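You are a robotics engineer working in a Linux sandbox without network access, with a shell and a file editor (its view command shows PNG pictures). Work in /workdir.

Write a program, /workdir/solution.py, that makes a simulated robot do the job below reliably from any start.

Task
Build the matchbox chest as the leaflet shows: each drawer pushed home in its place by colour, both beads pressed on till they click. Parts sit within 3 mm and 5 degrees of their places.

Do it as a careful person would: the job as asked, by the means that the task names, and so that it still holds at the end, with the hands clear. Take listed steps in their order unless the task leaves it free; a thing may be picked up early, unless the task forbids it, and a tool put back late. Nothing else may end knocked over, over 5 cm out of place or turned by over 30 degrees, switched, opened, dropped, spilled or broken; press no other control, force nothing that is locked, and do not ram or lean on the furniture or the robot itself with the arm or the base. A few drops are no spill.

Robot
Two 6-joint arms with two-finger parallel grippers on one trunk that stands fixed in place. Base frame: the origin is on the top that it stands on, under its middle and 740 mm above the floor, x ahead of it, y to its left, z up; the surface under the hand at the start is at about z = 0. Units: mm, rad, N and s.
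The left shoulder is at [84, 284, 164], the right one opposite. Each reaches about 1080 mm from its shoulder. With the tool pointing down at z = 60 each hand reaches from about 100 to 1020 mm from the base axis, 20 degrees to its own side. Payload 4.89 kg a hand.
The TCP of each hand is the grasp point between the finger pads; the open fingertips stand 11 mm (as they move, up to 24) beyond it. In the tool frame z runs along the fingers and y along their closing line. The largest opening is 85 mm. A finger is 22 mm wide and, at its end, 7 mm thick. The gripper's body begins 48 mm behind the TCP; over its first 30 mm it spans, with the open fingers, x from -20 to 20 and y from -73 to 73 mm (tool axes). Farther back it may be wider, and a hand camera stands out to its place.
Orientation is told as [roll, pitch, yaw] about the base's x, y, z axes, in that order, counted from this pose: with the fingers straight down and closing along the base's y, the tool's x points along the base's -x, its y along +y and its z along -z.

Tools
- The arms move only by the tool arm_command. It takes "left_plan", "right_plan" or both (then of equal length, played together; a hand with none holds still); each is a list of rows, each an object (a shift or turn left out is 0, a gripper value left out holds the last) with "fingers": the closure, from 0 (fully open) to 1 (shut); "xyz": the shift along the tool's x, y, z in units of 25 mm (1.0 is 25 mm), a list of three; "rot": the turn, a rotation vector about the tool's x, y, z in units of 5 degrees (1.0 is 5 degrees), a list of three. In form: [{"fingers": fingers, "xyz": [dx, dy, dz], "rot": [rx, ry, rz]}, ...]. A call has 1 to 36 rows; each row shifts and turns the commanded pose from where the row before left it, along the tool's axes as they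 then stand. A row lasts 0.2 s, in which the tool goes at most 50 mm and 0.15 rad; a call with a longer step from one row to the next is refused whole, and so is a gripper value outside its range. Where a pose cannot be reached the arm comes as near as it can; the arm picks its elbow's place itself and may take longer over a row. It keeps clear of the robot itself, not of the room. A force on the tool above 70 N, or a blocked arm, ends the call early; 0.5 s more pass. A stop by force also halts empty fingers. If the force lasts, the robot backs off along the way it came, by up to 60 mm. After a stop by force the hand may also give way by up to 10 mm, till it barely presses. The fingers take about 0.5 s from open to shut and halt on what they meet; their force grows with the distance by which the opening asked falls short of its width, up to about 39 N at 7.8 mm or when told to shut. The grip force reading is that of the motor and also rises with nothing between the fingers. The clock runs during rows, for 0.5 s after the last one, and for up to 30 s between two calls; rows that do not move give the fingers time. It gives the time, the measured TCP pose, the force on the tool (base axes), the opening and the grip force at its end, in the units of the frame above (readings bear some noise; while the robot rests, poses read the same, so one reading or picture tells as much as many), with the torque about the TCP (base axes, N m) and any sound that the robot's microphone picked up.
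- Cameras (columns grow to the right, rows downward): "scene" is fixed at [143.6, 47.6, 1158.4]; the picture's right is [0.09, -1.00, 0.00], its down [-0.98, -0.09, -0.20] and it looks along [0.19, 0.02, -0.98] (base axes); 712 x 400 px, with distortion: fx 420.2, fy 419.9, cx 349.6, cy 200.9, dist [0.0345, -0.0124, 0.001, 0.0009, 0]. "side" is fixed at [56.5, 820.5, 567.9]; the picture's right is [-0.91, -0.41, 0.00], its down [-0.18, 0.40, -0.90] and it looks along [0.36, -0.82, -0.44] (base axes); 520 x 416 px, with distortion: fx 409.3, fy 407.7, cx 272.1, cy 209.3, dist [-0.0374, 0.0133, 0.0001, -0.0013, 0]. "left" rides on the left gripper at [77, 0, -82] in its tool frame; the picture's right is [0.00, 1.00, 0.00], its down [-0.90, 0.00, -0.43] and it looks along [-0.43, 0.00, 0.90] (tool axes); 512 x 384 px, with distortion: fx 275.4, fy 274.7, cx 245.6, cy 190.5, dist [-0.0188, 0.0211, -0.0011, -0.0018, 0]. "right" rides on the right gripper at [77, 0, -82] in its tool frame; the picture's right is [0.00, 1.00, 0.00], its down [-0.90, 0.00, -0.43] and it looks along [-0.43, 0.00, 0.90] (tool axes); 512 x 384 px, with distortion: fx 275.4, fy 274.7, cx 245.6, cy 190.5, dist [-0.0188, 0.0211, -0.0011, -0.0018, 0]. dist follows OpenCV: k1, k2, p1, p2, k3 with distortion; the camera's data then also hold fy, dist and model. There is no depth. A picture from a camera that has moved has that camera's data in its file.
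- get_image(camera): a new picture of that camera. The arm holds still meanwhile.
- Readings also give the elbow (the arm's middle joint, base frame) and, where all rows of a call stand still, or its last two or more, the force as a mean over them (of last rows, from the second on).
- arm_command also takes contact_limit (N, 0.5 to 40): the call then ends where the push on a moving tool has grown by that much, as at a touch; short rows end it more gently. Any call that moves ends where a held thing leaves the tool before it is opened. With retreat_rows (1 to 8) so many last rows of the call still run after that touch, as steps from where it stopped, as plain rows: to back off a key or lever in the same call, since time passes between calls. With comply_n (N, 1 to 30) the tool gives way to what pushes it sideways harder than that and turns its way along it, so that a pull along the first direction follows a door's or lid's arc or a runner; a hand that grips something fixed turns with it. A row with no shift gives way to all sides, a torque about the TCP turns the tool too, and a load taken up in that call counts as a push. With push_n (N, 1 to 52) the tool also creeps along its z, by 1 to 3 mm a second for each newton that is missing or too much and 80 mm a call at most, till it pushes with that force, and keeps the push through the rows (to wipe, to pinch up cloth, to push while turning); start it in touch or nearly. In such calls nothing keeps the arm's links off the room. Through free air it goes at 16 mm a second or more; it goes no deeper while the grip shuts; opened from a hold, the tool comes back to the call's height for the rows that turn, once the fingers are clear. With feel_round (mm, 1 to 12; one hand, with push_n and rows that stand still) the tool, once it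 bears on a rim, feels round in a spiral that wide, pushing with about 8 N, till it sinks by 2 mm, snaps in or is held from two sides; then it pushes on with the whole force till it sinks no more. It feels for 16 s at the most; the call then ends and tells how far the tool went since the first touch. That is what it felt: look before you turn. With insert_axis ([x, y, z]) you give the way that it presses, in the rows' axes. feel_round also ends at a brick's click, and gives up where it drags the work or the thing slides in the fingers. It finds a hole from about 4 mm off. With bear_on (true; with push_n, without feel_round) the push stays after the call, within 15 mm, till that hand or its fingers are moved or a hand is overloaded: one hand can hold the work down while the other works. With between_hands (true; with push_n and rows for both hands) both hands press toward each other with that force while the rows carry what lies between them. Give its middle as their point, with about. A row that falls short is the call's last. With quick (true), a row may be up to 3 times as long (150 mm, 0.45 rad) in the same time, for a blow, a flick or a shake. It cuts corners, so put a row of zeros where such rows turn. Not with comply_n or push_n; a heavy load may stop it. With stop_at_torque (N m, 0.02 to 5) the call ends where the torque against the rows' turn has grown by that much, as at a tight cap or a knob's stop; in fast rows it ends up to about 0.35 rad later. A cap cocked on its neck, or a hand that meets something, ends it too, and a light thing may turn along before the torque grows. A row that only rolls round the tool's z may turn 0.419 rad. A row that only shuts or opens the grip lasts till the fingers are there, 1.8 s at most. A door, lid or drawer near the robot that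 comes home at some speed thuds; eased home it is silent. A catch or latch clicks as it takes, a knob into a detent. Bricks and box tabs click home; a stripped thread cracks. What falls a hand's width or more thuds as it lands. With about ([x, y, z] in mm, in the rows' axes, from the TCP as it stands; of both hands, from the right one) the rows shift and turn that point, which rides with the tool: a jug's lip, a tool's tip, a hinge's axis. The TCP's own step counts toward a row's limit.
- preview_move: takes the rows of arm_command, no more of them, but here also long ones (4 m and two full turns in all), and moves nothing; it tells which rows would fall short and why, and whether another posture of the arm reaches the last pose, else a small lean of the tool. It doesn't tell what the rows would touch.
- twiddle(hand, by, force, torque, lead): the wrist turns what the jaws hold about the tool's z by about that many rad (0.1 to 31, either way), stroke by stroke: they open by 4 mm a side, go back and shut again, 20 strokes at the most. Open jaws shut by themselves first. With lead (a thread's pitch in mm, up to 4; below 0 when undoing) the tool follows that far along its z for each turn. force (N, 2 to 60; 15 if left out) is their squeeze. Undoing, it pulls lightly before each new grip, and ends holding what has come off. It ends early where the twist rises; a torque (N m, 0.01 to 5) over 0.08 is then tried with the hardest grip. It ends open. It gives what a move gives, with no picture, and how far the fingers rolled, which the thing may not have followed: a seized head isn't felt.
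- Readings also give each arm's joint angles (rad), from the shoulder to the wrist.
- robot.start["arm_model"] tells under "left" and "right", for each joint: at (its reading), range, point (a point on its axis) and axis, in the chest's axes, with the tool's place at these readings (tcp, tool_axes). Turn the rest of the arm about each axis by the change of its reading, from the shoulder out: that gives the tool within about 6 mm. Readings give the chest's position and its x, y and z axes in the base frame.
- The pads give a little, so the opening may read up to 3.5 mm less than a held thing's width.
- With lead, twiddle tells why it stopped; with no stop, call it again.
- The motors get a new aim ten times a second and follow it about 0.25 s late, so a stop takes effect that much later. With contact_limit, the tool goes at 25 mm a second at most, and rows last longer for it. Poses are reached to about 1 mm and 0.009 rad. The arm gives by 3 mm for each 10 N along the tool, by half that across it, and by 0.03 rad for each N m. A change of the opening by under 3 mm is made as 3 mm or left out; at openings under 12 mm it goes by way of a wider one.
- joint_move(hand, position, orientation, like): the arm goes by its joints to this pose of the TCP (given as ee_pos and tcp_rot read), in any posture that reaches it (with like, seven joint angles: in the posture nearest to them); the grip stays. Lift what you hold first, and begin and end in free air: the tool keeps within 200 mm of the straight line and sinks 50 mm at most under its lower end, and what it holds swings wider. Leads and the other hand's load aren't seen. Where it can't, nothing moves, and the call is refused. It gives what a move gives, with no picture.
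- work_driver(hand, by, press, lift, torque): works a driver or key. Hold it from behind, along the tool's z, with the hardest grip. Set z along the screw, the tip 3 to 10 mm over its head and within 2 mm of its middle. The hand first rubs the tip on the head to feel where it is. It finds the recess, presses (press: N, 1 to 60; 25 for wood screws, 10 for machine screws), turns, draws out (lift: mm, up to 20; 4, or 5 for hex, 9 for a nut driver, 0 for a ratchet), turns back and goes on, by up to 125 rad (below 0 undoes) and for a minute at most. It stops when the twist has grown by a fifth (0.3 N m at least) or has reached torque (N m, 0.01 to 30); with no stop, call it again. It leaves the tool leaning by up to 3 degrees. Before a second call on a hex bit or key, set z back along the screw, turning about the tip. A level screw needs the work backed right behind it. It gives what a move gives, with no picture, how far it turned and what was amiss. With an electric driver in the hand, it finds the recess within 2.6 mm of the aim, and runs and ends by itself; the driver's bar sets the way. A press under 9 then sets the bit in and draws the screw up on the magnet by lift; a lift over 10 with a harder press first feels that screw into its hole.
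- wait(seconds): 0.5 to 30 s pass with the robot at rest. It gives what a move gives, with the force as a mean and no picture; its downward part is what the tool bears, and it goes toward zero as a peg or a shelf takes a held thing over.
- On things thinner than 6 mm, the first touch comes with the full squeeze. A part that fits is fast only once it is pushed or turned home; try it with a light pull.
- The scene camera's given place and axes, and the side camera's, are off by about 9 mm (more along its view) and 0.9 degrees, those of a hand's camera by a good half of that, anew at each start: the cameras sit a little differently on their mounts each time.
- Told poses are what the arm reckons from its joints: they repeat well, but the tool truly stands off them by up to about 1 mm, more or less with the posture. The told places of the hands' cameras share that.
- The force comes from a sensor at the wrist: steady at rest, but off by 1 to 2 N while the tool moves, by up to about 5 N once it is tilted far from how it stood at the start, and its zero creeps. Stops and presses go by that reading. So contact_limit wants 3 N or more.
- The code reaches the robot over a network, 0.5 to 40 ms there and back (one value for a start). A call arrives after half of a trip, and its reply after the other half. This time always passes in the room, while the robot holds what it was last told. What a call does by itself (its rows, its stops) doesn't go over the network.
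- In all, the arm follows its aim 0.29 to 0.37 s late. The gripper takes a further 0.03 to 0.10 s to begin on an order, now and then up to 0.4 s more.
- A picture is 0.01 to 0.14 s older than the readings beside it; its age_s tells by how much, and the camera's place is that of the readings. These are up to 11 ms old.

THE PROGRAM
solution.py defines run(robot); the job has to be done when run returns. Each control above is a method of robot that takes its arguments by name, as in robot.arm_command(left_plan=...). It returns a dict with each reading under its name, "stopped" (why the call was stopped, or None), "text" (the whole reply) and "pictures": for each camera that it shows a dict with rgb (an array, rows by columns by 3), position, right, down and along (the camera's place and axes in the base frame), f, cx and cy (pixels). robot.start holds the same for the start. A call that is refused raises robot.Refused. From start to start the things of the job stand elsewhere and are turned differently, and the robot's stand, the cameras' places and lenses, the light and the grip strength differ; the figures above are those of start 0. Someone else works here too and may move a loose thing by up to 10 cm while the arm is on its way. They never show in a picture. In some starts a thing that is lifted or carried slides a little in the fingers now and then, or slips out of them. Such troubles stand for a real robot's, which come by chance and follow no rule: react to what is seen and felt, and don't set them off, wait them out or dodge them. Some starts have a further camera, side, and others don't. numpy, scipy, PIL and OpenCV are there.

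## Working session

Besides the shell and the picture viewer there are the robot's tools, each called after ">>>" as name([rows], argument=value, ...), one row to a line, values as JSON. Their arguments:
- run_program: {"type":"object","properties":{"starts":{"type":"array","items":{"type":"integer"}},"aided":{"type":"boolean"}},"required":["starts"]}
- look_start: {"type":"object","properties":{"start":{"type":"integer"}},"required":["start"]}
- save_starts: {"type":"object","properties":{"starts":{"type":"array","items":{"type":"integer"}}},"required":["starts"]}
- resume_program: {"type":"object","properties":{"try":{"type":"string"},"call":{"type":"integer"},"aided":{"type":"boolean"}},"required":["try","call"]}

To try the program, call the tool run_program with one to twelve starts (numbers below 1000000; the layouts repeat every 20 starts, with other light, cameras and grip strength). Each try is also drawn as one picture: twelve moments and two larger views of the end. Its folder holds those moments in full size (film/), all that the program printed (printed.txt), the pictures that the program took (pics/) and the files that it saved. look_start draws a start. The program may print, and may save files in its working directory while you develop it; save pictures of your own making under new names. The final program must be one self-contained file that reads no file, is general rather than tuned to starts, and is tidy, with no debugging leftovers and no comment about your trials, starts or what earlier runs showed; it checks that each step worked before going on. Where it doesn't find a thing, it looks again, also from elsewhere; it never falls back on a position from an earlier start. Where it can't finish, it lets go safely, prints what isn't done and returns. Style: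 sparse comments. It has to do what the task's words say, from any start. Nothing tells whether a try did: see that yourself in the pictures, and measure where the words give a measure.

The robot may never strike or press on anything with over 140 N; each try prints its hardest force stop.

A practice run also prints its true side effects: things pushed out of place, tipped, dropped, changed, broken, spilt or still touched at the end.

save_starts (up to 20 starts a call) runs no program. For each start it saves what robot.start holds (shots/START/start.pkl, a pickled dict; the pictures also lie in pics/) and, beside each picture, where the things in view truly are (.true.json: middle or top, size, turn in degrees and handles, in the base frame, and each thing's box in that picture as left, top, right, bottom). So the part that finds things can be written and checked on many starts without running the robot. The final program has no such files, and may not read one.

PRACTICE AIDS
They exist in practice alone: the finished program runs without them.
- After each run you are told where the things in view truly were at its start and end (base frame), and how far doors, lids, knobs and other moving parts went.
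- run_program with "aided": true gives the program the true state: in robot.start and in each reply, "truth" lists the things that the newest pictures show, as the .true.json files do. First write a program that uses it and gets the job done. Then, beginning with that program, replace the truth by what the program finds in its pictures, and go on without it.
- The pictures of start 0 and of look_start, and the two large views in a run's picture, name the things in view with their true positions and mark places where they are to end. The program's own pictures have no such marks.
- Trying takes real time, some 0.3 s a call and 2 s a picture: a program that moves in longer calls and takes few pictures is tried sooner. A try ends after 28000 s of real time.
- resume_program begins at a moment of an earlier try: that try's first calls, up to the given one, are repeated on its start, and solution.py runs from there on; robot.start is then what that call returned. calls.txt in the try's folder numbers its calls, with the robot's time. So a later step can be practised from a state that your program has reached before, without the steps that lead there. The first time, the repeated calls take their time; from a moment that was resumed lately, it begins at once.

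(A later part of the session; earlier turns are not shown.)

View /workdir/v/sc0.png

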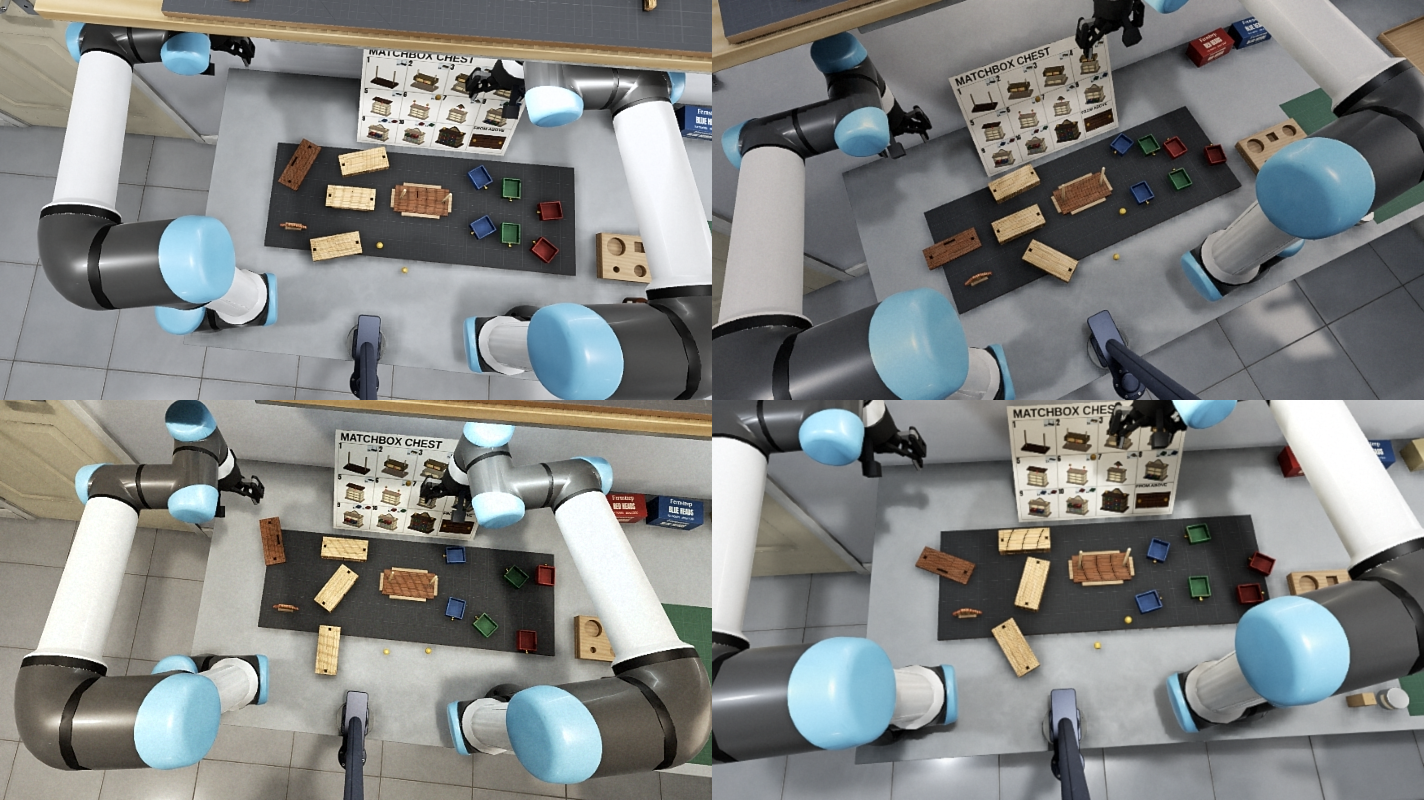

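View /workdir/v/a.png

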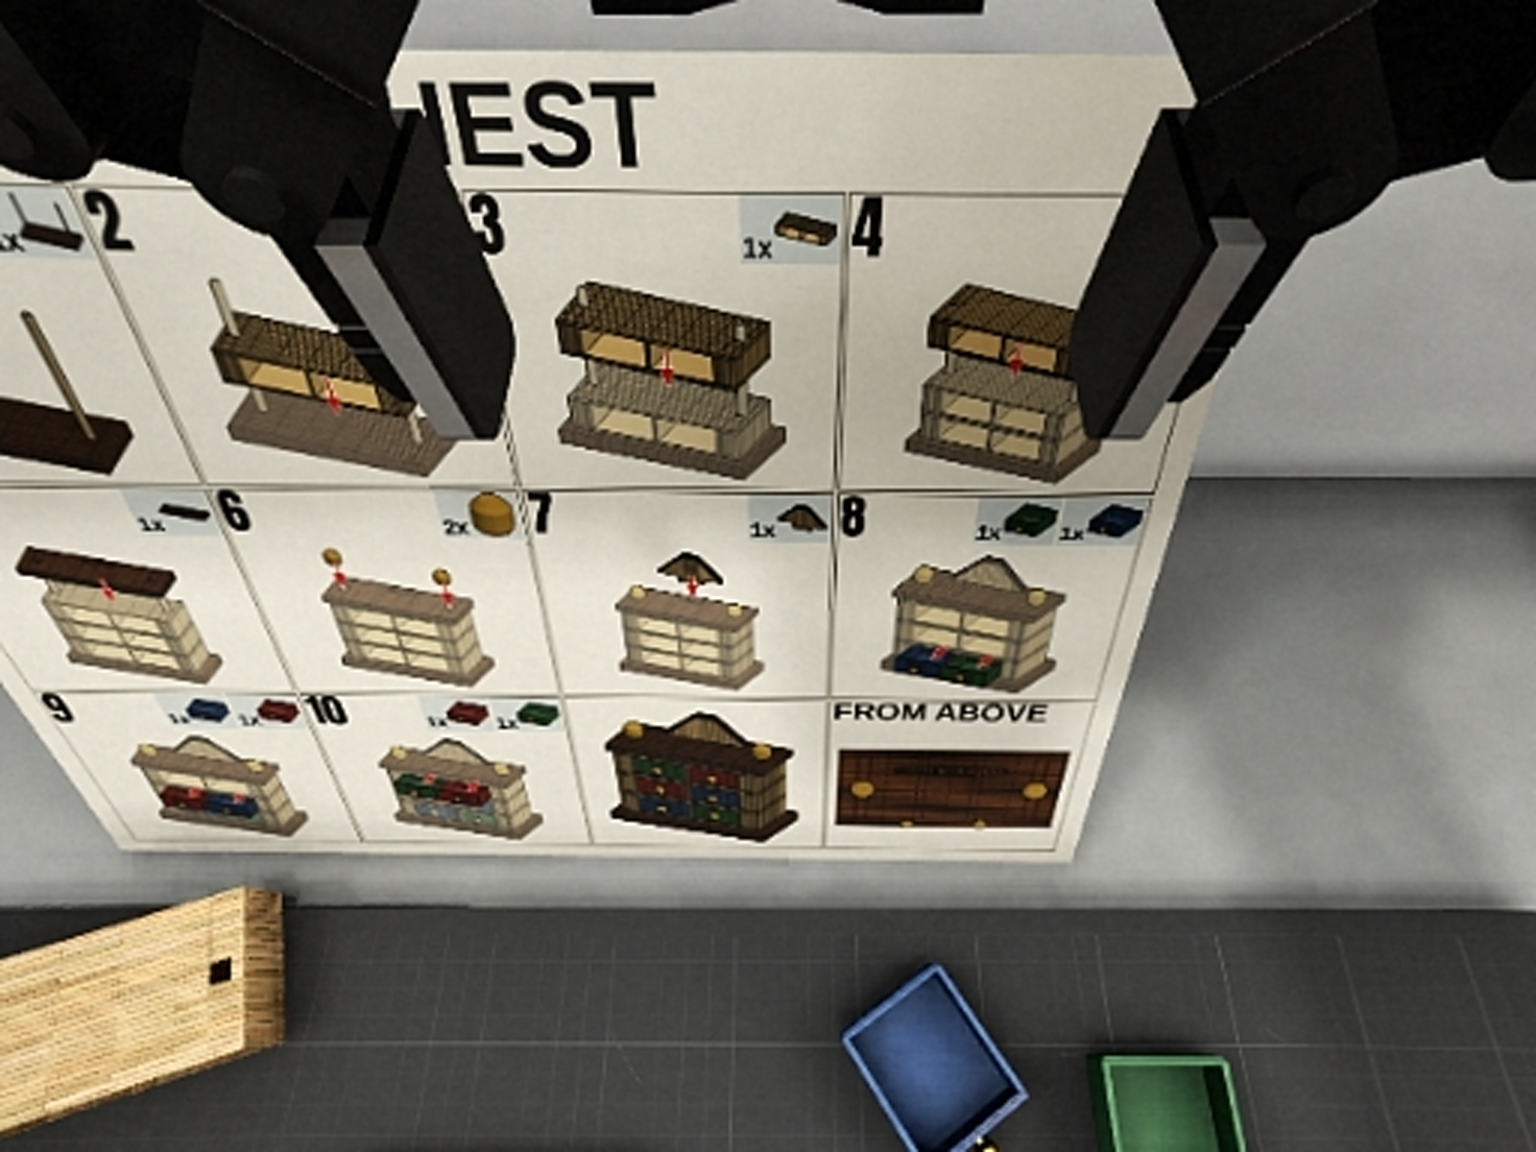

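View /workdir/v/sc1.png

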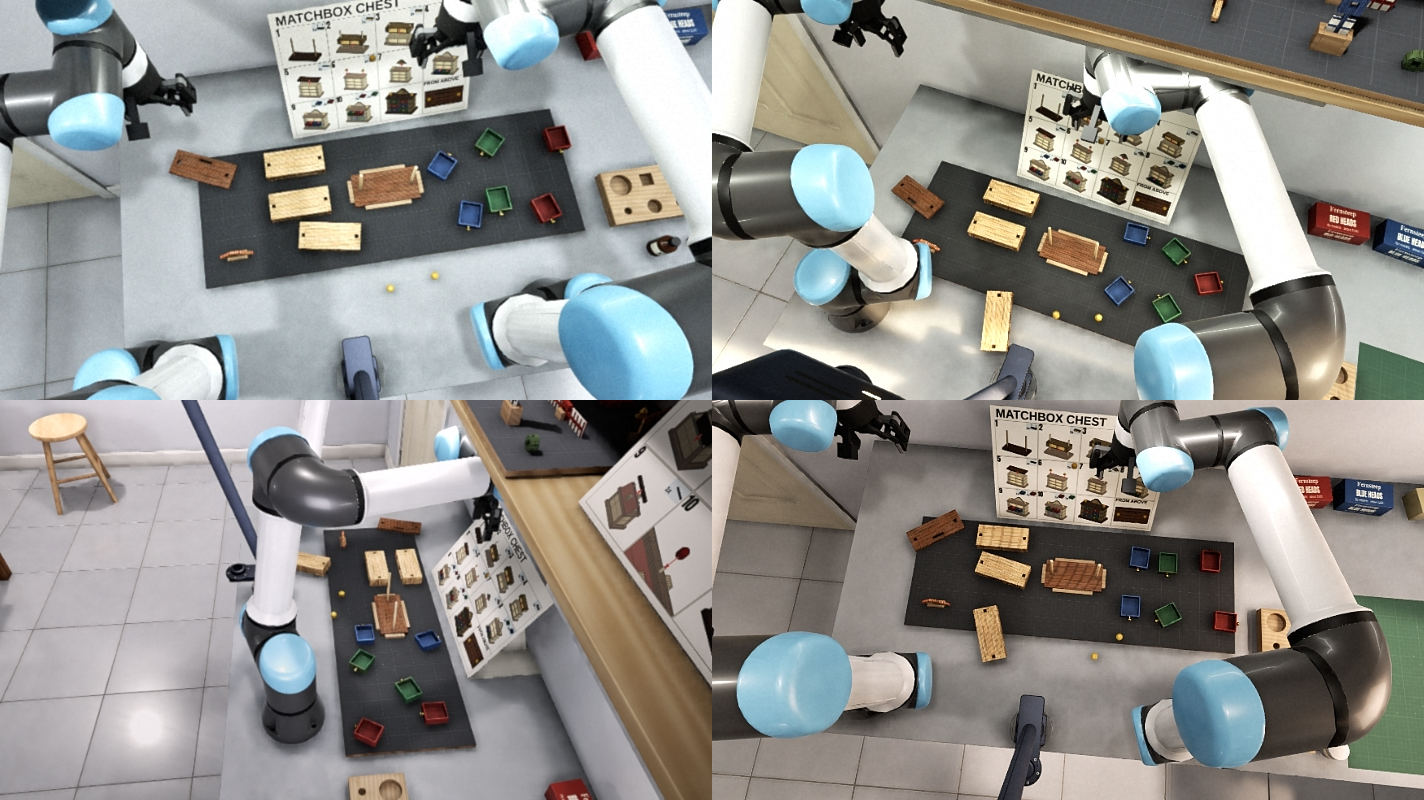

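View /workdir/v/sc2.png

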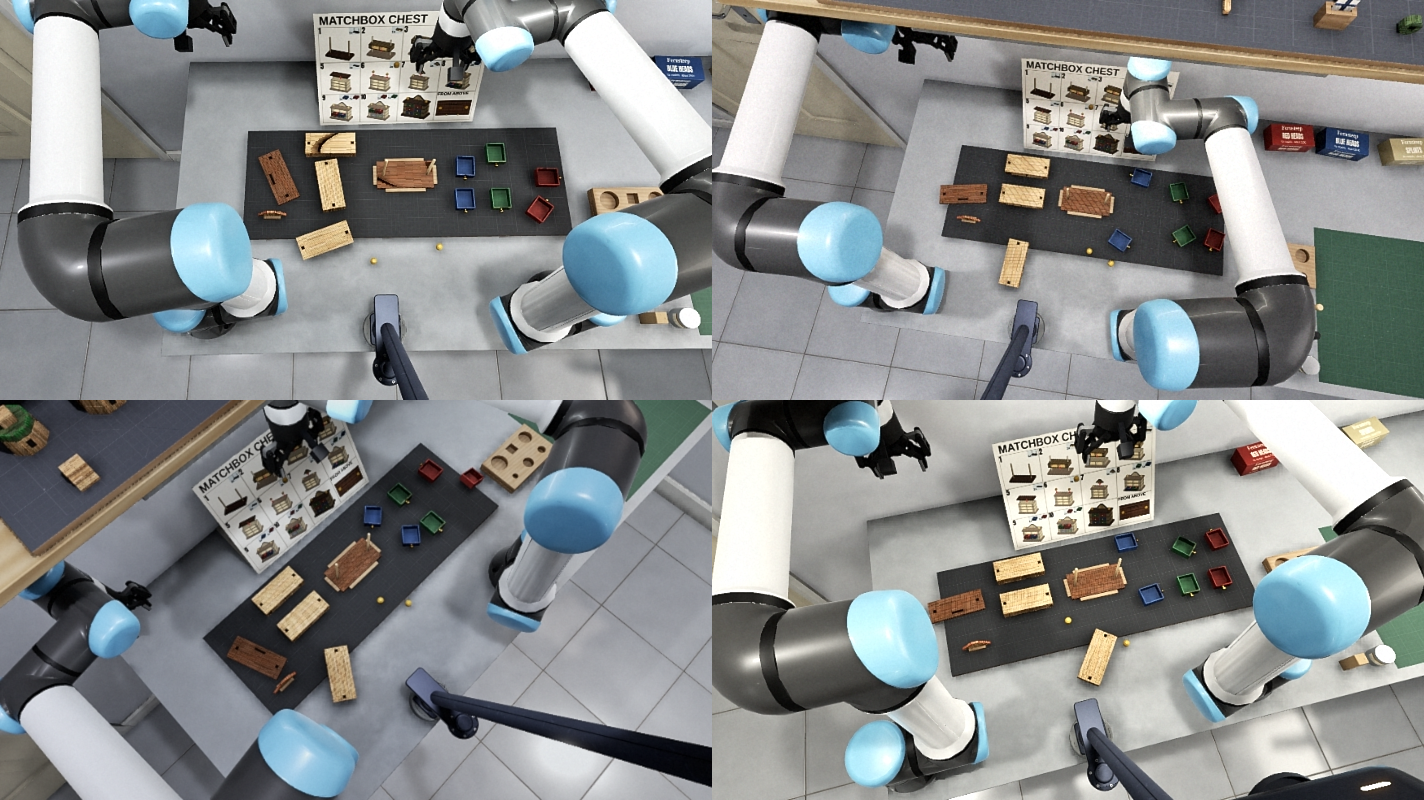

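View /workdir/v/sc3.png

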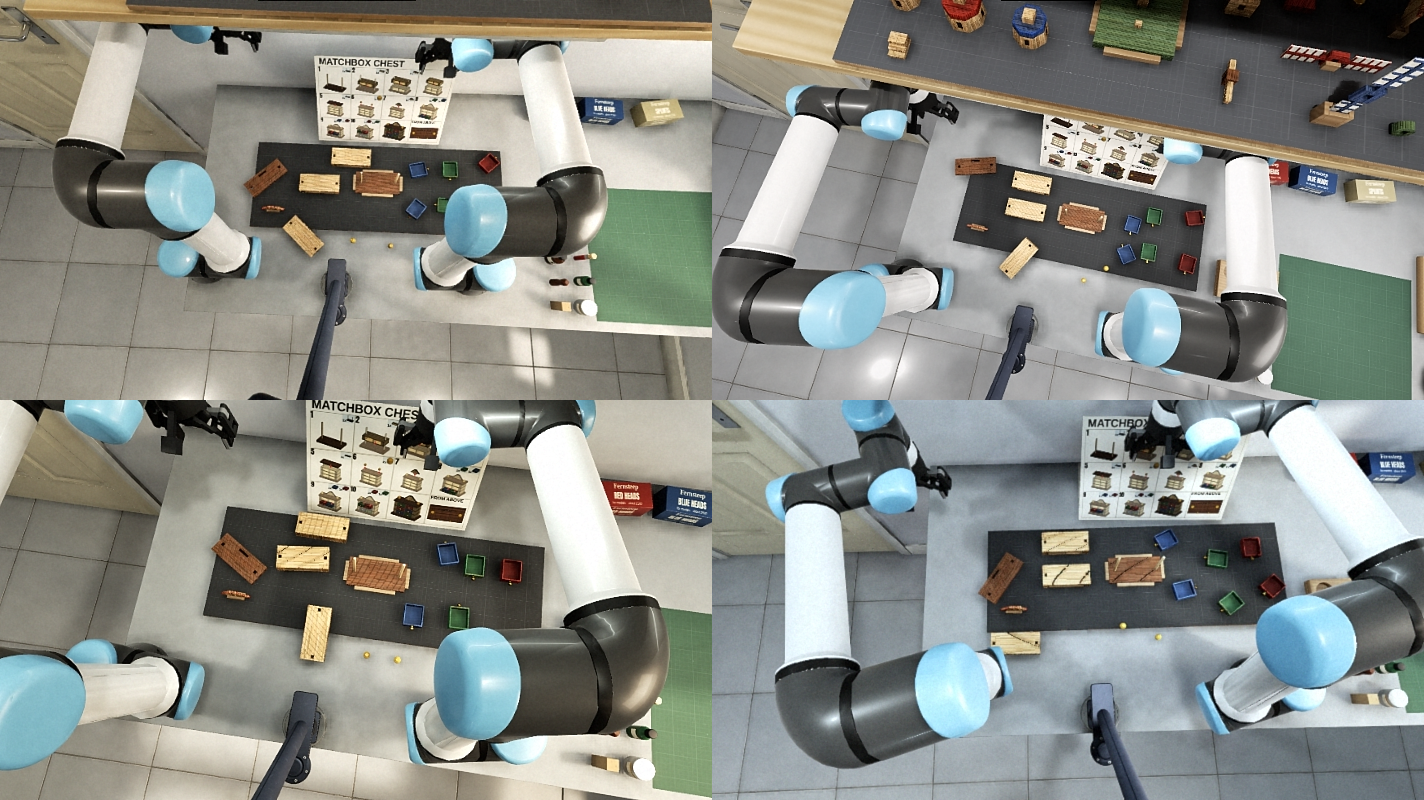

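View /workdir/v/sc4.png

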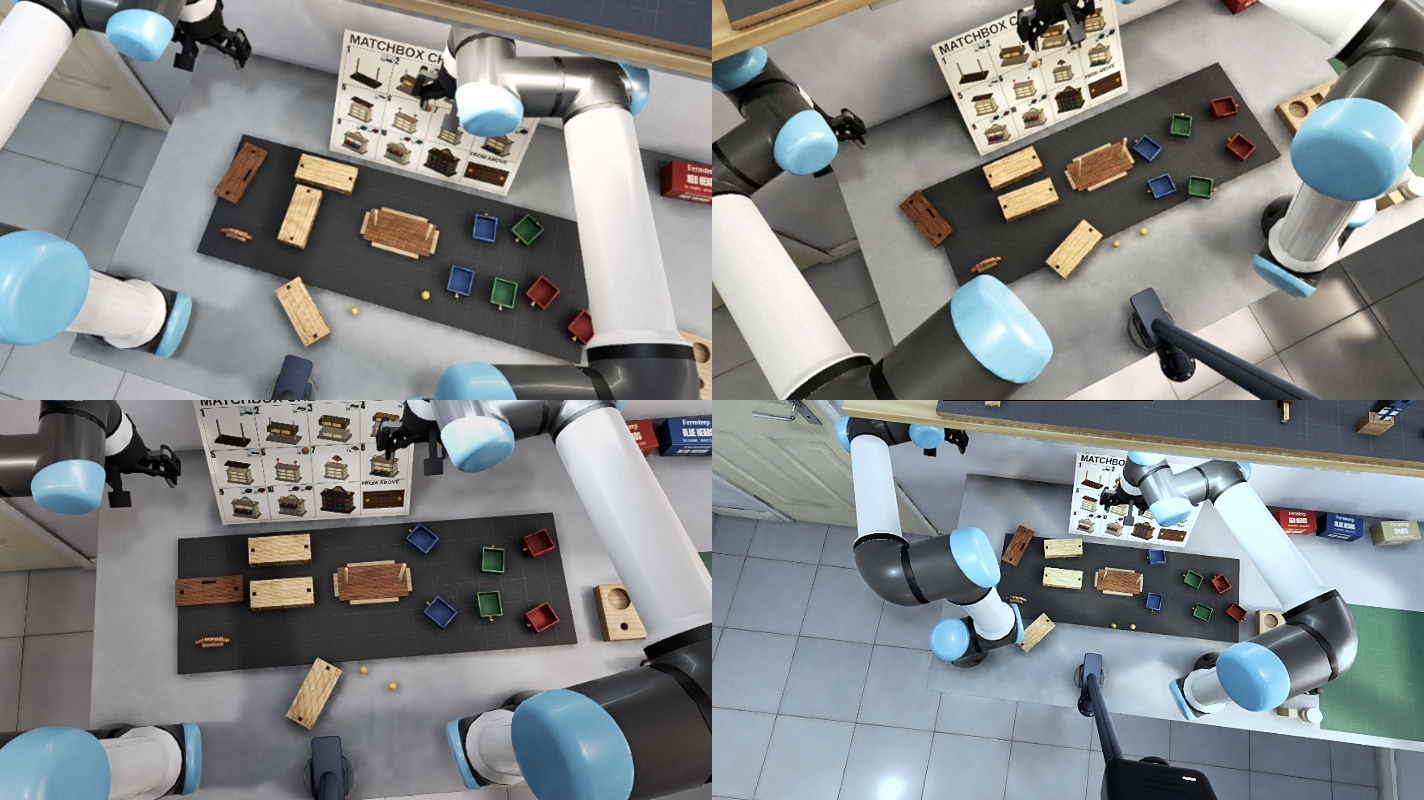

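```bash
cd /workdir; python3 -c "
import json,pickle
for i in range(20):
    s=pickle.load(open(f'shots/{i}/start.pkl','rb'))
    T={}
    print('==',i,s['left_ee_pos'],s['right_ee_pos'],s['chest position'],s['chest axes'][0],s['pictures']['scene']['position'], s['left_tcp_rot'], s['right_tcp_rot'])
    t=json.load(open(f'shots/{i}/pics/000_scene.true.json'))['things']
    t.sort(key=lambda a:a['name'])
    print(' | '.join(f\"{a['name'].split()[-1][:4]} {a['centre'][0]:.0f},{a['centre'][1]:.0f},{a['centre'][2]:.0f} y{a['yaw']:.0f}\"+(f\" t{a['tilt']}\" if a.get('tilt') else '') for a in t))
    print(set((a['name'].split()[-1],tuple(a['size'])) for a in t) if i<3 else '')
"
```

```text
== 0 [627.8, 385.5, 273.1] [575.7, -224.9, 298.3] [-0.1, 0.1, 164.1] [1.0, 0.0, 0.0] [ 143.6   47.6 1158.4] [0.0, -0.002, 0.0] [0.0, 0.0, 0.0]
boar 374,-120,11 y-90 | leaf 642,-137,133 y-91 | plin 389,-120,68 y-90 | stor 483,49,26 y107 | stor 376,75,26 y-90 | stor 240,102,26 y-75 | top 462,228,17 y-23 | bead 254,-15,20 y-165 | bead 195,-88,8 y-40 | cres 284,225,33 y-90 | draw 464,-279,22 y-56 | draw 439,-362,22 y-90 | draw 390,-463,22 y-170 | draw 326,-284,22 y-147 | draw 314,-362,22 y-90 | draw 286,-448,22 y144
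{('top', (144.0, 59.0, 9.0)), ('bead', (16.0, 16.0, 16.0)), ('plinth', (148.0, 74.0, 112.0)), ('drawer', (46.0, 64.0, 20.0)), ('leaflet', (420.0, 193.0, 265.0)), ('crest', (72.0, 5.0, 40.0)), ('storey', (132.0, 58.0, 27.0)), ('board', (840.0, 300.0, 21.0))}
== 1 [570.2, 245.9, 265.2] [551.8, -245.2, 361.4] [0.1, -0.0, 164.1] [1.0, 0.0, 0.0] [  -2.6  116.3 1030.6] [0.0, -0.002, 0.002] [0.0, -0.002, 0.0]
leaf 646,-113,133 y-91 | plin 389,-120,68 y-90 | stor 493,41,26 y93 | stor 376,75,26 y-90 | stor 248,40,26 y38 | top 391,260,17 y-88 | bead 190,-124,8 y-82 | bead 293,-197,20 y-65 | cres 284,225,33 y-90 | draw 476,-288,22 y-156 | draw 439,-362,22 y-90 | draw 409,-427,22 y95 | draw 314,-270,22 y-90 | draw 315,-386,22 y88 | draw 340,-520,22 y77 | boar 584,-120,729 y-90
{('top', (144.0, 59.0, 9.0)), ('bead', (16.0, 16.0, 16.0)), ('board', (840.0, 300.0, 38.0)), ('plinth', (148.0, 74.0, 112.0)), ('drawer', (46.0, 64.0, 20.0)), ('leaflet', (420.0, 193.0, 265.0)), ('crest', (72.0, 5.0, 40.0)), ('storey', (132.0, 58.0, 27.0))}
== 2 [499.2, 335.1, 252.9] [535.2, -168.4, 258.2] [0.1, -0.0, 163.9] [1.0, 0.0, 0.0] [  87.2   21.8 1132.3] [0.0, 0.0, 0.0] [0.0, 0.0, 0.0]
boar 374,-120,11 y-90 | leaf 642,-93,133 y-90 | plin 389,-120,68 y-90 | stor 474,75,26 y-90 | stor 354,87,26 y-32 | stor 177,92,21 y0 t6 | top 482,292,17 y-164 | bead 189,-72,8 y-11 | bead 203,-190,8 y89 | cres 284,225,33 y-90 | draw 487,-244,22 y-173 | draw 442,-420,22 y142 | draw 456,-509,22 y88 | draw 325,-255,22 y-101 | draw 292,-337,22 y139 | draw 253,-457,22 y-89
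{('top', (144.0, 59.0, 9.0)), ('bead', (16.0, 16.0, 16.0)), ('plinth', (148.0, 74.0, 112.0)), ('drawer', (46.0, 64.0, 20.0)), ('leaflet', (420.0, 193.0, 265.0)), ('crest', (72.0, 5.0, 40.0)), ('storey', (132.0, 58.0, 27.0)), ('board', (840.0, 300.0, 21.0))}
== 3 [510.4, 312.2, 319.6] [527.8, -189.5, 337.4] [0.0, -0.1, 164.0] [1.0, 0.0, 0.0] [ -53.7   14.7 1092.5] [0.0, 0.0, 0.0] [0.002, 0.0, 0.002]
boar 374,-120,11 y-90 | leaf 639,-120,133 y-90 | plin 389,-120,68 y-90 | stor 474,75,26 y-90 | stor 351,59,26 y163 | stor 190,107,22 y-152 t7 | top 421,283,17 y65 | bead 187,-93,8 y94 t90 | bead 244,-174,20 y-4 | cres 284,225,33 y-90 | draw 422,-270,22 y-113 | draw 467,-378,22 y-172 | draw 376,-529,22 y149 | draw 288,-234,22 y14 | draw 314,-362,22 y-90 | draw 293,-490,22 y2

== 4 [488.6, 275.5, 317.5] [510.5, -232.1, 329.3] [0.0, 0.2, 164.0] [1.0, 0.0, 0.0] [  55.5   13.6 1104.6] [0.0, 0.0, 0.0] [0.005, -0.002, -0.002]
boar 374,-120,11 y-90 | leaf 646,-136,133 y-88 | plin 389,-120,68 y-90 | stor 474,75,26 y-90 | stor 376,75,26 y-90 | stor 292,20,26 y80 | top 495,284,17 y-115 | bead 164,-92,8 y-34 | bead 176,-192,8 y113 | cres 284,225,33 y-90 | draw 421,-258,22 y47 | draw 452,-370,22 y-136 | draw 437,-530,22 y-88 | draw 290,-291,22 y-109 | draw 314,-362,22 y-90 | draw 279,-462,22 y-76

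== 5 [539.4, 503.5, 341.9] [474.0, -24.0, 360.6] [0.1, 0.1, 163.9] [1.0, 0.0, 0.0] [ -74.3 -129.5 1188.9] [0.0, 0.0, 0.0] [0.0, 0.0, 0.0]
leaf 594,-18,133 y-91 | plin 339,-20,68 y-90 | stor 424,175,26 y-90 | stor 326,175,26 y-90 | stor 121,89,20 y16 t6 | top 352,412,15 y71 t8 | bead 179,-34,20 y-166 | bead 205,-129,20 y118 | cres 234,325,33 y-90 | draw 434,-160,22 y3 | draw 418,-263,22 y-30 | draw 371,-353,22 y28 | draw 285,-159,22 y60 | draw 281,-267,22 y137 | draw 254,-428,22 y131 | boar 534,-20,729 y-90

== 6 [644.3, 488.5, 331.5] [549.9, -111.0, 307.1] [-0.2, -0.1, 164.1] [1.0, 0.0004, 0.0] [  114.2 -1144.3  1084.2] [0.0, 0.0, 0.002] [0.002, 0.0, 0.0]
boar 324,-120,11 y-90 | leaf 598,-137,133 y-89 | plin 339,-120,68 y-90 | stor 424,75,26 y-90 | stor 326,75,26 y-90 | stor 114,122,20 y153 t5 | top 433,295,17 y163 | bead 209,-26,20 y71 | bead 179,-109,20 y-170 | cres 234,225,33 y-90 | draw 428,-226,22 y108 | draw 341,-379,22 y-159 | draw 389,-454,22 y-90 | draw 257,-188,22 y-180 | draw 237,-289,22 y-38 | draw 228,-489,22 y-122

== 7 [532.9, 346.9, 323.8] [540.0, -152.7, 276.8] [0.0, -0.1, 164.0] [1.0, 0.0, 0.0] [  45.5  -55.3 1108.1] [0.0, 0.0, 0.003] [0.0, -0.002, 0.0]
boar 374,-70,11 y-90 | leaf 637,-58,133 y-90 | plin 389,-70,68 y-90 | stor 474,125,26 y-90 | stor 386,114,26 y77 | stor 218,127,25 y-163 t9 | top 484,308,17 y124 | bead 186,-139,8 y90 t90 | bead 239,-197,20 y-44 | cres 284,275,33 y-90 | draw 447,-238,22 y-96 | draw 439,-312,22 y-90 | draw 464,-423,22 y88 | draw 314,-220,22 y-90 | draw 302,-312,22 y-149 | draw 301,-465,22 y-4

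== 8 [569.5, 370.0, 340.3] [547.5, -124.6, 272.6] [-0.1, -0.0, 164.0] [1.0, 0.0, 0.0] [   1.5   87.5 1119.7] [0.002, 0.0, -0.002] [0.002, -0.002, 0.0]
boar 374,-70,11 y-90 | leaf 641,-54,133 y-89 | plin 389,-70,68 y-90 | stor 474,125,26 y-90 | stor 360,127,26 y-171 | stor 217,140,24 y108 t13 | top 388,262,17 y24 | bead 164,19,8 y158 | bead 198,-149,8 y33 | cres 284,275,33 y-90 | draw 403,-229,22 y-94 | draw 439,-312,22 y-90 | draw 375,-444,22 y-2 | draw 314,-220,22 y-90 | draw 314,-312,22 y-90 | draw 292,-411,22 y50

== 9 [611.3, 301.4, 357.4] [526.4, -194.9, 261.2] [-0.1, 0.0, 164.0] [1.0, 0.0, 0.0] [  74.8 -105.6 1170.5] [0.0, 0.0, 0.0] [0.0, 0.0, -0.004]
boar 374,-120,11 y-90 | leaf 644,-106,133 y-88 | plin 389,-120,68 y-90 | stor 474,75,26 y-90 | stor 376,75,26 y-90 | stor 174,66,20 y-5 t6 | top 361,259,17 y99 | bead 239,-148,20 y78 | bead 214,-217,8 y-128 t90 | cres 284,225,33 y-90 | draw 487,-274,22 y169 | draw 451,-397,22 y-72 | draw 435,-520,22 y-54 | draw 280,-237,22 y-27 | draw 319,-414,22 y-143 | draw 319,-506,22 y-106

== 10 [565.9, 362.6, 252.4] [549.2, -114.3, 342.8] [-0.0, -0.0, 164.1] [1.0, 0.0, 0.0] [  70.1  192.2 1128.5] [0.0, 0.0, 0.0] [0.002, 0.001, 0.002]
leaf 645,-134,133 y-92 | plin 389,-120,68 y-90 | stor 474,75,26 y-90 | stor 376,75,26 y-90 | stor 203,112,23 y-34 t8 | top 383,233,17 y-160 | bead 265,-99,20 y-102 | bead 209,-149,8 y123 | cres 284,225,33 y-90 | draw 448,-257,22 y-139 | draw 439,-362,22 y-90 | draw 439,-481,22 y93 | draw 332,-289,22 y-132 | draw 314,-362,22 y-90 | draw 335,-553,18 y-1 t21 | boar 584,-120,729 y-90

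== 11 [621.3, 279.5, 319.5] [537.2, -162.6, 339.1] [0.1, -0.1, 164.1] [1.0, 0.0, 0.0] [ -57.3  100.3 1069.6] [0.0, -0.002, 0.0] [0.0, -0.002, 0.0]
boar 374,-120,11 y-90 | leaf 644,-135,133 y-89 | plin 389,-120,68 y-90 | stor 474,75,26 y-90 | stor 376,75,26 y-90 | stor 182,-67,21 y144 t6 | top 408,260,17 y93 | bead 296,-20,20 y-84 | bead 203,-154,8 y0 | cres 284,225,33 y-90 | draw 485,-242,22 y0 | draw 428,-396,22 y-45 | draw 438,-490,22 y96 | draw 315,-260,22 y6 | draw 314,-362,22 y-90 | draw 314,-454,22 y-90

== 12 [625.4, 293.4, 315.8] [601.7, -265.8, 286.2] [-0.2, -0.1, 164.0] [1.0, 0.0, 0.0] [-6.0000e-01 -4.5600e+01  1.1453e+03] [0.0, 0.0, 0.0] [0.0, 0.0, -0.002]
boar 324,-120,11 y-90 | leaf 589,-120,133 y-90 | plin 339,-120,68 y-90 | stor 423,-27,26 y-91 | stor 326,75,26 y-90 | stor 148,117,22 y-133 t8 | top 342,261,17 y-47 | bead 142,-45,9 y-2 t139 | bead 130,-168,8 y149 | cres 234,225,33 y-90 | draw 390,-260,22 y12 | draw 389,-362,22 y-90 | draw 425,-497,22 y43 | draw 249,-245,22 y-127 | draw 269,-340,22 y176 | draw 272,-529,22 y89

== 13 [553.5, 350.4, 268.9] [633.9, -277.7, 254.1] [-0.0, 0.0, 163.9] [1.0, 0.0, 0.0] [ 214.9  -81.8 1143.5] [0.0, 0.0, 0.0] [0.0, 0.0, 0.0]
boar 374,-120,11 y-90 | leaf 642,-146,133 y-91 | plin 389,-120,68 y-90 | stor 474,75,26 y-90 | stor 376,75,26 y-90 | stor 212,62,24 y149 t8 | top 497,288,17 y-75 | bead 237,-232,20 y-5 | cres 284,225,33 y-90 | draw 396,-294,22 y-96 | draw 439,-362,22 y-90 | draw 468,-503,22 y18 | draw 301,-286,22 y123 | draw 314,-362,22 y-90 | draw 303,-493,22 y-97

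== 14 [506.3, 241.3, 349.0] [593.7, -186.2, 254.5] [-0.0, 0.0, 164.0] [1.0, 0.0, 0.0] [  81.5  -95.1 1059.5] [0.0, 0.0, 0.0] [0.0, 0.0, 0.0]
boar 374,-120,11 y-90 | leaf 639,-123,133 y-89 | plin 389,-120,68 y-90 | stor 494,36,26 y89 | stor 402,72,26 y-84 | stor 217,8,25 y179 t10 | top 382,237,17 y-123 | bead 183,-122,8 y134 | bead 182,-198,8 y-53 | cres 284,225,33 y-90 | draw 471,-291,22 y105 | draw 439,-362,22 y-90 | draw 439,-454,22 y-90 | draw 290,-223,22 y-90 | draw 309,-334,22 y92 | draw 250,-493,22 y9

== 15 [516.1, 405.3, 258.6] [589.8, -132.3, 273.5] [0.1, -0.1, 163.9] [1.0, 0.0, 0.0] [  47.3  101.2 1124.9] [0.0, -0.002, 0.0] [0.0, 0.002, -0.001]
boar 374,-120,11 y-90 | leaf 643,-181,133 y-92 | plin 389,-120,68 y-90 | stor 474,75,26 y-90 | stor 376,75,26 y-90 | stor 190,220,14 y89 | top 378,260,17 y-34 | bead 229,-76,20 y24 | bead 197,-173,8 y40 | cres 284,225,33 y-90 | draw 473,-210,22 y-155 | draw 414,-349,22 y169 | draw 439,-454,22 y-90 | draw 326,-257,22 y13 | draw 280,-373,22 y-145 | draw 325,-493,22 y-141

== 16 [543.7, 297.1, 298.2] [540.4, -151.8, 324.0] [0.1, 0.0, 164.0] [1.0, 0.0, 0.0] [  60.4 -128.1 1151.2] [0.0, 0.002, 0.002] [0.0, 0.002, -0.003]
boar 374,-120,11 y-90 | leaf 639,-120,133 y-90 | plin 389,-120,68 y-90 | stor 474,75,26 y-90 | stor 362,101,26 y-1 | stor 165,33,20 y-133 t6 | top 427,268,17 y169 | bead 198,-71,8 y-161 | bead 270,-207,20 y127 | cres 284,225,33 y-90 | draw 452,-296,22 y94 | draw 465,-382,22 y-122 | draw 339,-437,22 y-117 | draw 314,-270,22 y-90 | draw 314,-362,22 y-90 | draw 293,-530,22 y-120

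== 17 [536.4, 425.7, 292.0] [560.3, -40.3, 333.8] [0.1, 0.1, 164.0] [1.0, 0.0, 0.0] [  36.   195.3 1103.1] [0.002, 0.0, 0.0] [0.0, 0.0, 0.0]
boar 374,-70,11 y-90 | leaf 646,-26,133 y-89 | plin 389,-70,68 y-90 | stor 474,125,26 y-90 | stor 384,123,26 y86 | stor 228,77,26 y-67 | top 450,363,14 y-163 t11 | bead 201,-19,8 y-68 | bead 200,-91,8 y65 | cres 284,275,33 y-90 | draw 384,-194,22 y114 | draw 402,-305,22 y54 | draw 395,-430,22 y-13 | draw 277,-175,22 y176 | draw 233,-266,22 y-36 | draw 289,-402,22 y111

== 18 [525.3, 279.1, 271.4] [525.9, -194.9, 308.3] [0.0, -0.1, 164.1] [1.0, 0.0, 0.0] [  68.8  -27.7 1116.5] [0.0, 0.0, 0.0] [0.0, 0.002, 0.0]
boar 374,-120,11 y-90 | leaf 646,-9,133 y-91 | plin 389,-120,68 y-90 | stor 474,75,26 y-90 | stor 376,75,26 y-90 | stor 162,20,20 y-33 t5 | top 397,231,17 y-90 | bead 203,-84,8 y62 | bead 165,-141,8 y-21 | cres 284,225,33 y-90 | draw 481,-233,22 y135 | draw 421,-385,22 y80 | draw 446,-484,22 y-161 | draw 313,-253,22 y134 | draw 314,-362,22 y-90 | draw 280,-463,22 y-156

== 19 [618.8, 511.5, 268.2] [473.9, -29.6, 287.0] [0.2, -0.0, 163.9] [1.0, 0.0, 0.0] [  -9.2  109.6 1232.9] [0.0, 0.0, 0.0] [0.0, 0.0, 0.0]
boar 324,-70,11 y-90 | leaf 598,-87,133 y-91 | plin 339,-70,68 y-90 | stor 436,136,26 y-81 | stor 326,125,26 y-90 | stor 128,196,21 y140 t6 | top 430,297,17 y161 | bead 182,-66,20 y-135 | bead 186,-130,20 y-134 | cres 234,275,33 y-90 | draw 442,-190,22 y-170 | draw 376,-319,22 y158 | draw 373,-416,22 y126 | draw 275,-193,22 y-96 | draw 264,-355,22 y162 | draw 273,-478,22 y-34
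```

```bash
cd /workdir; cat > base.py <<'EOF'
import numpy as np, cv2, pickle
from scipy.spatial.transform import Rotation as Rot
R0=np.diag([-1.,1,-1])
def rot(r,p,y): return Rot.from_euler('xyz',[r,p,y]).as_matrix()@R0
def tool(yaw,lean=0.,roll=0.):
    return Rot.from_euler('z',yaw,degrees=True).as_matrix()@Rot.from_euler('xy',[roll,-lean],degrees=True).as_matrix()@R0
class Arm:
    def __init__(s,robot,name):
        s.r=robot;s.n=name;s.take(robot.start)
    def take(s,o):
        s.o=o;s.p=np.array(o[s.n+'_ee_pos'],float);s.R=rot(*o[s.n+'_tcp_rot'])
    def rows(s,p,R,step=40,ang=.13):
        p=np.array(p,float)
        rv=Rot.from_matrix(s.R.T@R).as_rotvec()
        n=max(1,int(np.ceil(max(np.linalg.norm(p-s.p)/step,np.linalg.norm(rv)/ang))))
        out=[];Rc=s.R
        for i in range(n):
            out.append({'xyz':list(Rc.T@(p-s.p)/n/25),'rot':list(rv/n/np.radians(5))})
            Rc=Rc@Rot.from_rotvec(rv/n).as_matrix()
        return out
    def cmd(s,rows,**k):
        for i in range(0,len(rows),36):
            o=s.r.arm_command(**{s.n+'_plan':rows[i:i+36]},**k);s.take(o)
            if o['stopped']: print('STOP',o['stopped']);break
        return o
    def go(s,p,R=None,step=40,**k):
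        R=s.R if R is None else R
        o=s.cmd(s.rows(p,R,step),**k)
        print(s.n,'go',np.round(p,1),'err',np.round(s.p-p,2),np.round(np.degrees(Rot.from_matrix(s.R@R.T).as_rotvec()),2),o[s.n+'_ft_force'],o['time_s'],list(o['pictures']))
        return o
    def grip(s,f):
        o=s.cmd([{'fingers':f}]);print('grip',o[s.n+'_opening'],o[s.n+'_finger_force']);return o
    def cam(s,target,dist,R):
        along=R@np.array([-.43,0,.903]);c=np.array(target)-dist*along
        return s.go(c-R@np.array([77,0,-82.]),R)
LOG=[]
def snap(robot,cam,tag):
    o=robot.get_image(camera=cam);o=dict(o);o['tag']=tag;o['cam']=cam;LOG.append(o)
    pickle.dump(LOG,open('log.pkl','wb'));return o
EOF
cat > explore1.py <<'EOF'
def run(robot):
    L=Arm(robot,'left');R=Arm(robot,'right')
    print(robot.start.get('truth'))
    o=R.go([420,-130,330],tool(0,0));print(o['text']);print(o.keys())
    o=snap(robot,'right','over');print(o['text'])
    R.cam([630,-137,120],290,tool(0,20));snap(robot,'right','leaf')
    R.cam([575,-190,45],150,tool(0,15));snap(robot,'right','leaf_final')
    R.cam([575,-70,45],150,tool(0,15));snap(robot,'right','leaf_910')
    R.go([400,-130,300],tool(0,0))
    R.cam([389,-120,60],200,tool(0,0));snap(robot,'right','plinth')
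    R.cam([389,-120,70],190,tool(0,40));snap(robot,'right','plinth_front')
    R.go([300,-200,200],tool(0,0))
    R.cam([314,-362,22],150,tool(0,0));snap(robot,'right','drawer')
    R.cam([314,-362,22],160,tool(0,30));snap(robot,'right','drawer_f')
    R.go([300,-200,200],tool(0,0))
    R.cam([195,-88,8],135,tool(0,0));snap(robot,'right','bead')
    R.cam([254,-15,20],135,tool(0,0));snap(robot,'right','bead2')
    R.go([300,-300,250],tool(0,0))
    L.go([400,200,250],tool(0,0));snap(robot,'left','over')
    L.cam([376,75,26],170,tool(0,0));snap(robot,'left','storey')
    L.cam([376,75,26],190,tool(0,25));snap(robot,'left','storey_f')
    L.cam([462,228,20],170,tool(0,0));snap(robot,'left','top')
    L.cam([284,225,33],160,tool(0,0));snap(robot,'left','crest')
    L.cam([284,225,33],170,tool(0,20));snap(robot,'left','crest_f')
    L.go([400,200,250],tool(0,0))
EOF
cat base.py explore1.py > solution.py
```

```text
(no output)
```

>>> run_program(starts=[0], aided=true)

```text
start 0: the program ran to its end; ended at 37 s after 37 calls; force stops 0; side effects: none; picture: runs/002_start0/film.png
truly, at the start (base frame, mm): chest storey middle [483.0, 49.0, 26.0], turned 107.0 degrees; matchbox drawer middle [464.0, -279.0, 22.0], turned -56.0 degrees; matchbox drawer middle [439.0, -362.0, 22.0], turned -90.0 degrees; chest storey middle [376.0, 75.0, 26.0], turned -90.0 degrees; matchbox drawer middle [390.0, -463.0, 22.0], turned -170.0 degrees; matchbox drawer middle [326.0, -284.0, 22.0], turned -147.0 degrees; chest storey middle [240.0, 102.0, 26.0], turned -75.0 degrees; matchbox drawer middle [314.0, -362.0, 22.0], turned -90.0 degrees; matchbox drawer middle [286.0, -448.0, 22.0], turned 144.0 degrees; chest top middle [462.0, 228.0, 17.0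], turned -23.0 degrees; crest middle [284.0, 225.0, 33.0], turned -90.0 degrees; corner bead middle [254.0, -15.0, 20.0], turned -165.0 degrees; corner bead middle [195.0, -88.0, 8.0], turned -40.0 degrees; chest kit leaflet middle [642.0, -137.0, 133.0], turned -91.0 degrees; chest plinth middle [389.0, -120.0, 68.0], turned -90.0 degrees; chest kit board middle [374.0, -120.0, 11.0], turned -90.0 degrees
truly, at the end (base frame, mm): chest storey middle [483.0, 49.0, 26.0], turned 107.0 degrees; matchbox drawer middle [464.0, -279.0, 22.0], turned -56.0 degrees; matchbox drawer middle [439.0, -362.0, 22.0], turned -90.0 degrees; chest storey middle [376.0, 75.0, 26.0], turned -90.0 degrees; matchbox drawer middle [390.0, -463.0, 22.0], turned -170.0 degrees; matchbox drawer middle [326.0, -284.0, 22.0], turned -147.0 degrees; chest storey middle [240.0, 102.0, 26.0], turned -75.0 degrees; matchbox drawer middle [314.0, -362.0, 22.0], turned -90.0 degrees; matchbox drawer middle [286.0, -448.0, 22.0], turned 144.0 degrees; chest top middle [462.0, 228.0, 17.0], turned -23.0 degrees; crest middle [284.0, 225.0, 33.0], turned -90.0 degrees; corner bead middle [254.0, -15.0, 20.0], turned -165.0 degrees; corner bead middle [195.0, -88.0, 8.0], turned -40.0 degrees; chest plinth middle [389.0, -120.0, 68.0], turned -90.0 degrees; chest kit board middle [374.0, -120.0, 11.0], turned -90.0 degrees; chest kit leaflet middle [642.0, -137.0, 133.0], turned -91.0 degrees
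turn about the tool's z of: [2.618, -3.316]
chest position: [-0.1, 0.1, 164.1]
chest axes: [[1.0, 0.0, 0.0], [0.0, 1.0, 0.0], [0.0, 0.0, 1.0]]
dict_keys(['stopped', 'text', 'time_s', 'left_ee_pos', 'left_tcp_rot', 'left_ft_force', 'left_ft_torque', 'left_opening', 'left_finger_force', 'left_joint angles', 'left_elbow', 'right_ee_pos', 'right_tcp_rot', 'right_ft_force', 'right_ft_torque', 'right_opening', 'right_finger_force', 'right_joint angles', 'right_elbow', "right joints allow a turn about the tool's z of", 'chest position', 'chest axes', 'truth', 'pictures'])
taken
right go [ 523.7 -137.   272.7] err [-0.56 -0.1  -0.41] [0.22 0.52 0.08] [-0.6, -0.8, -0.1] 3.1 []
right go [ 573.2 -190.    99.9] err [1.46 0.1  0.44] [-0.11 -0.36  0.08] [0.0, -0.8, -0.1] 4.8 []
right go [573.2 -70.   99.9] err [ 0.66  0.4  -0.06] [-0.11  0.22 -0.03] [-0.3, -1.1, 0.1] 6.1 []
right go [ 400 -130  300] err [-0.9 -0.1 -0.6] [ 0.17 -0.4   0.  ] [-0.2, -0.1, 0.1] 8.2 []
right go [ 380.  -120.   158.6] err [-0.8  0.1 -0.4] [-0.11  0.11 -0.11] [-0.5, -0.1, 0.6] 9.7 []
right go [ 327.8 -120.   135.6] err [-0.13  0.2   0.51] [ 0.09 -0.11  0.02] [0.2, -1.5, 0.2] 11.6 []
right go [ 300 -200  200] err [ 0.5 -0.3 -0.3] [ 0.17 -0.   -0.11] [-0.4, 0.6, -0.2] 13.6 []
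right go [ 326.5 -362.    75.5] err [ 0.   -0.3   0.85] [ 0.11  0.17 -0.  ] [-0.7, 0.5, -0.2] 15.4 []
right go [ 289.9 -362.    80.2] err [24.84 -0.7  -3.11] [-0.11 19.97 -0.04] [0.2, -0.3, -0.5] 16.8 []
right go [ 300 -200  200] err [-1.3  0.7  0. ] [-0.29 -0.11 -0.  ] [-0.6, -0.4, -0.2] 18.9 []
right go [214.  -88.   47.9] err [ 0.15 -0.1   0.2 ] [0. 0. 0.] [-0.4, -0.3, -0.3] 20.8 []
right go [273.  -15.   59.9] err [-0.65  0.3   0.3 ] [-0.    0.11  0.11] [-0.4, -0.3, -0.1] 22.1 []
right go [ 300 -300  250] err [-0.1  0.1 -1. ] [ 0.29 -0.11  0.11] [-0.3, -0.1, 0.0] 24.6 []
left go [400 200 250] err [-0.4 -0.1  0.4] [ 0.11 -0.17  0.  ] [0.3, -0.3, 0.3] 26.9 []
left go [379.9  75.   97.5] err [-0.1   0.    0.69] [ 0.11  0.17 -0.  ] [0.2, -0.4, 0.4] 28.7 []
left go [333.9  75.  105.2] err [-0.29 -0.2  -1.09] [-0.1  -0.21 -0.05] [0.4, 0.3, -0.5] 30.2 []
left go [465.9 228.   91.5] err [ 0.    0.3  -0.31] [-0.4   0.29  0.  ] [0.2, -0.4, 0.3] 32.1 []
left go [292.2 225.   95.5] err [ 0.    0.   -0.78] [ 0.11 -0.29  0.  ] [0.1, -0.4, 0.5] 33.9 []
left go [263.2 225.  101.5] err [-0.31 -0.2   1.07] [-0.05  0.23  0.1 ] [1.0, -0.1, -0.2] 35.2 []
left go [400 200 250] err [ 0.2 -1.4 -1.2] [ 0.52  0.11 -0.  ] [0.2, 0.1, 0.3] 37.1 []
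```

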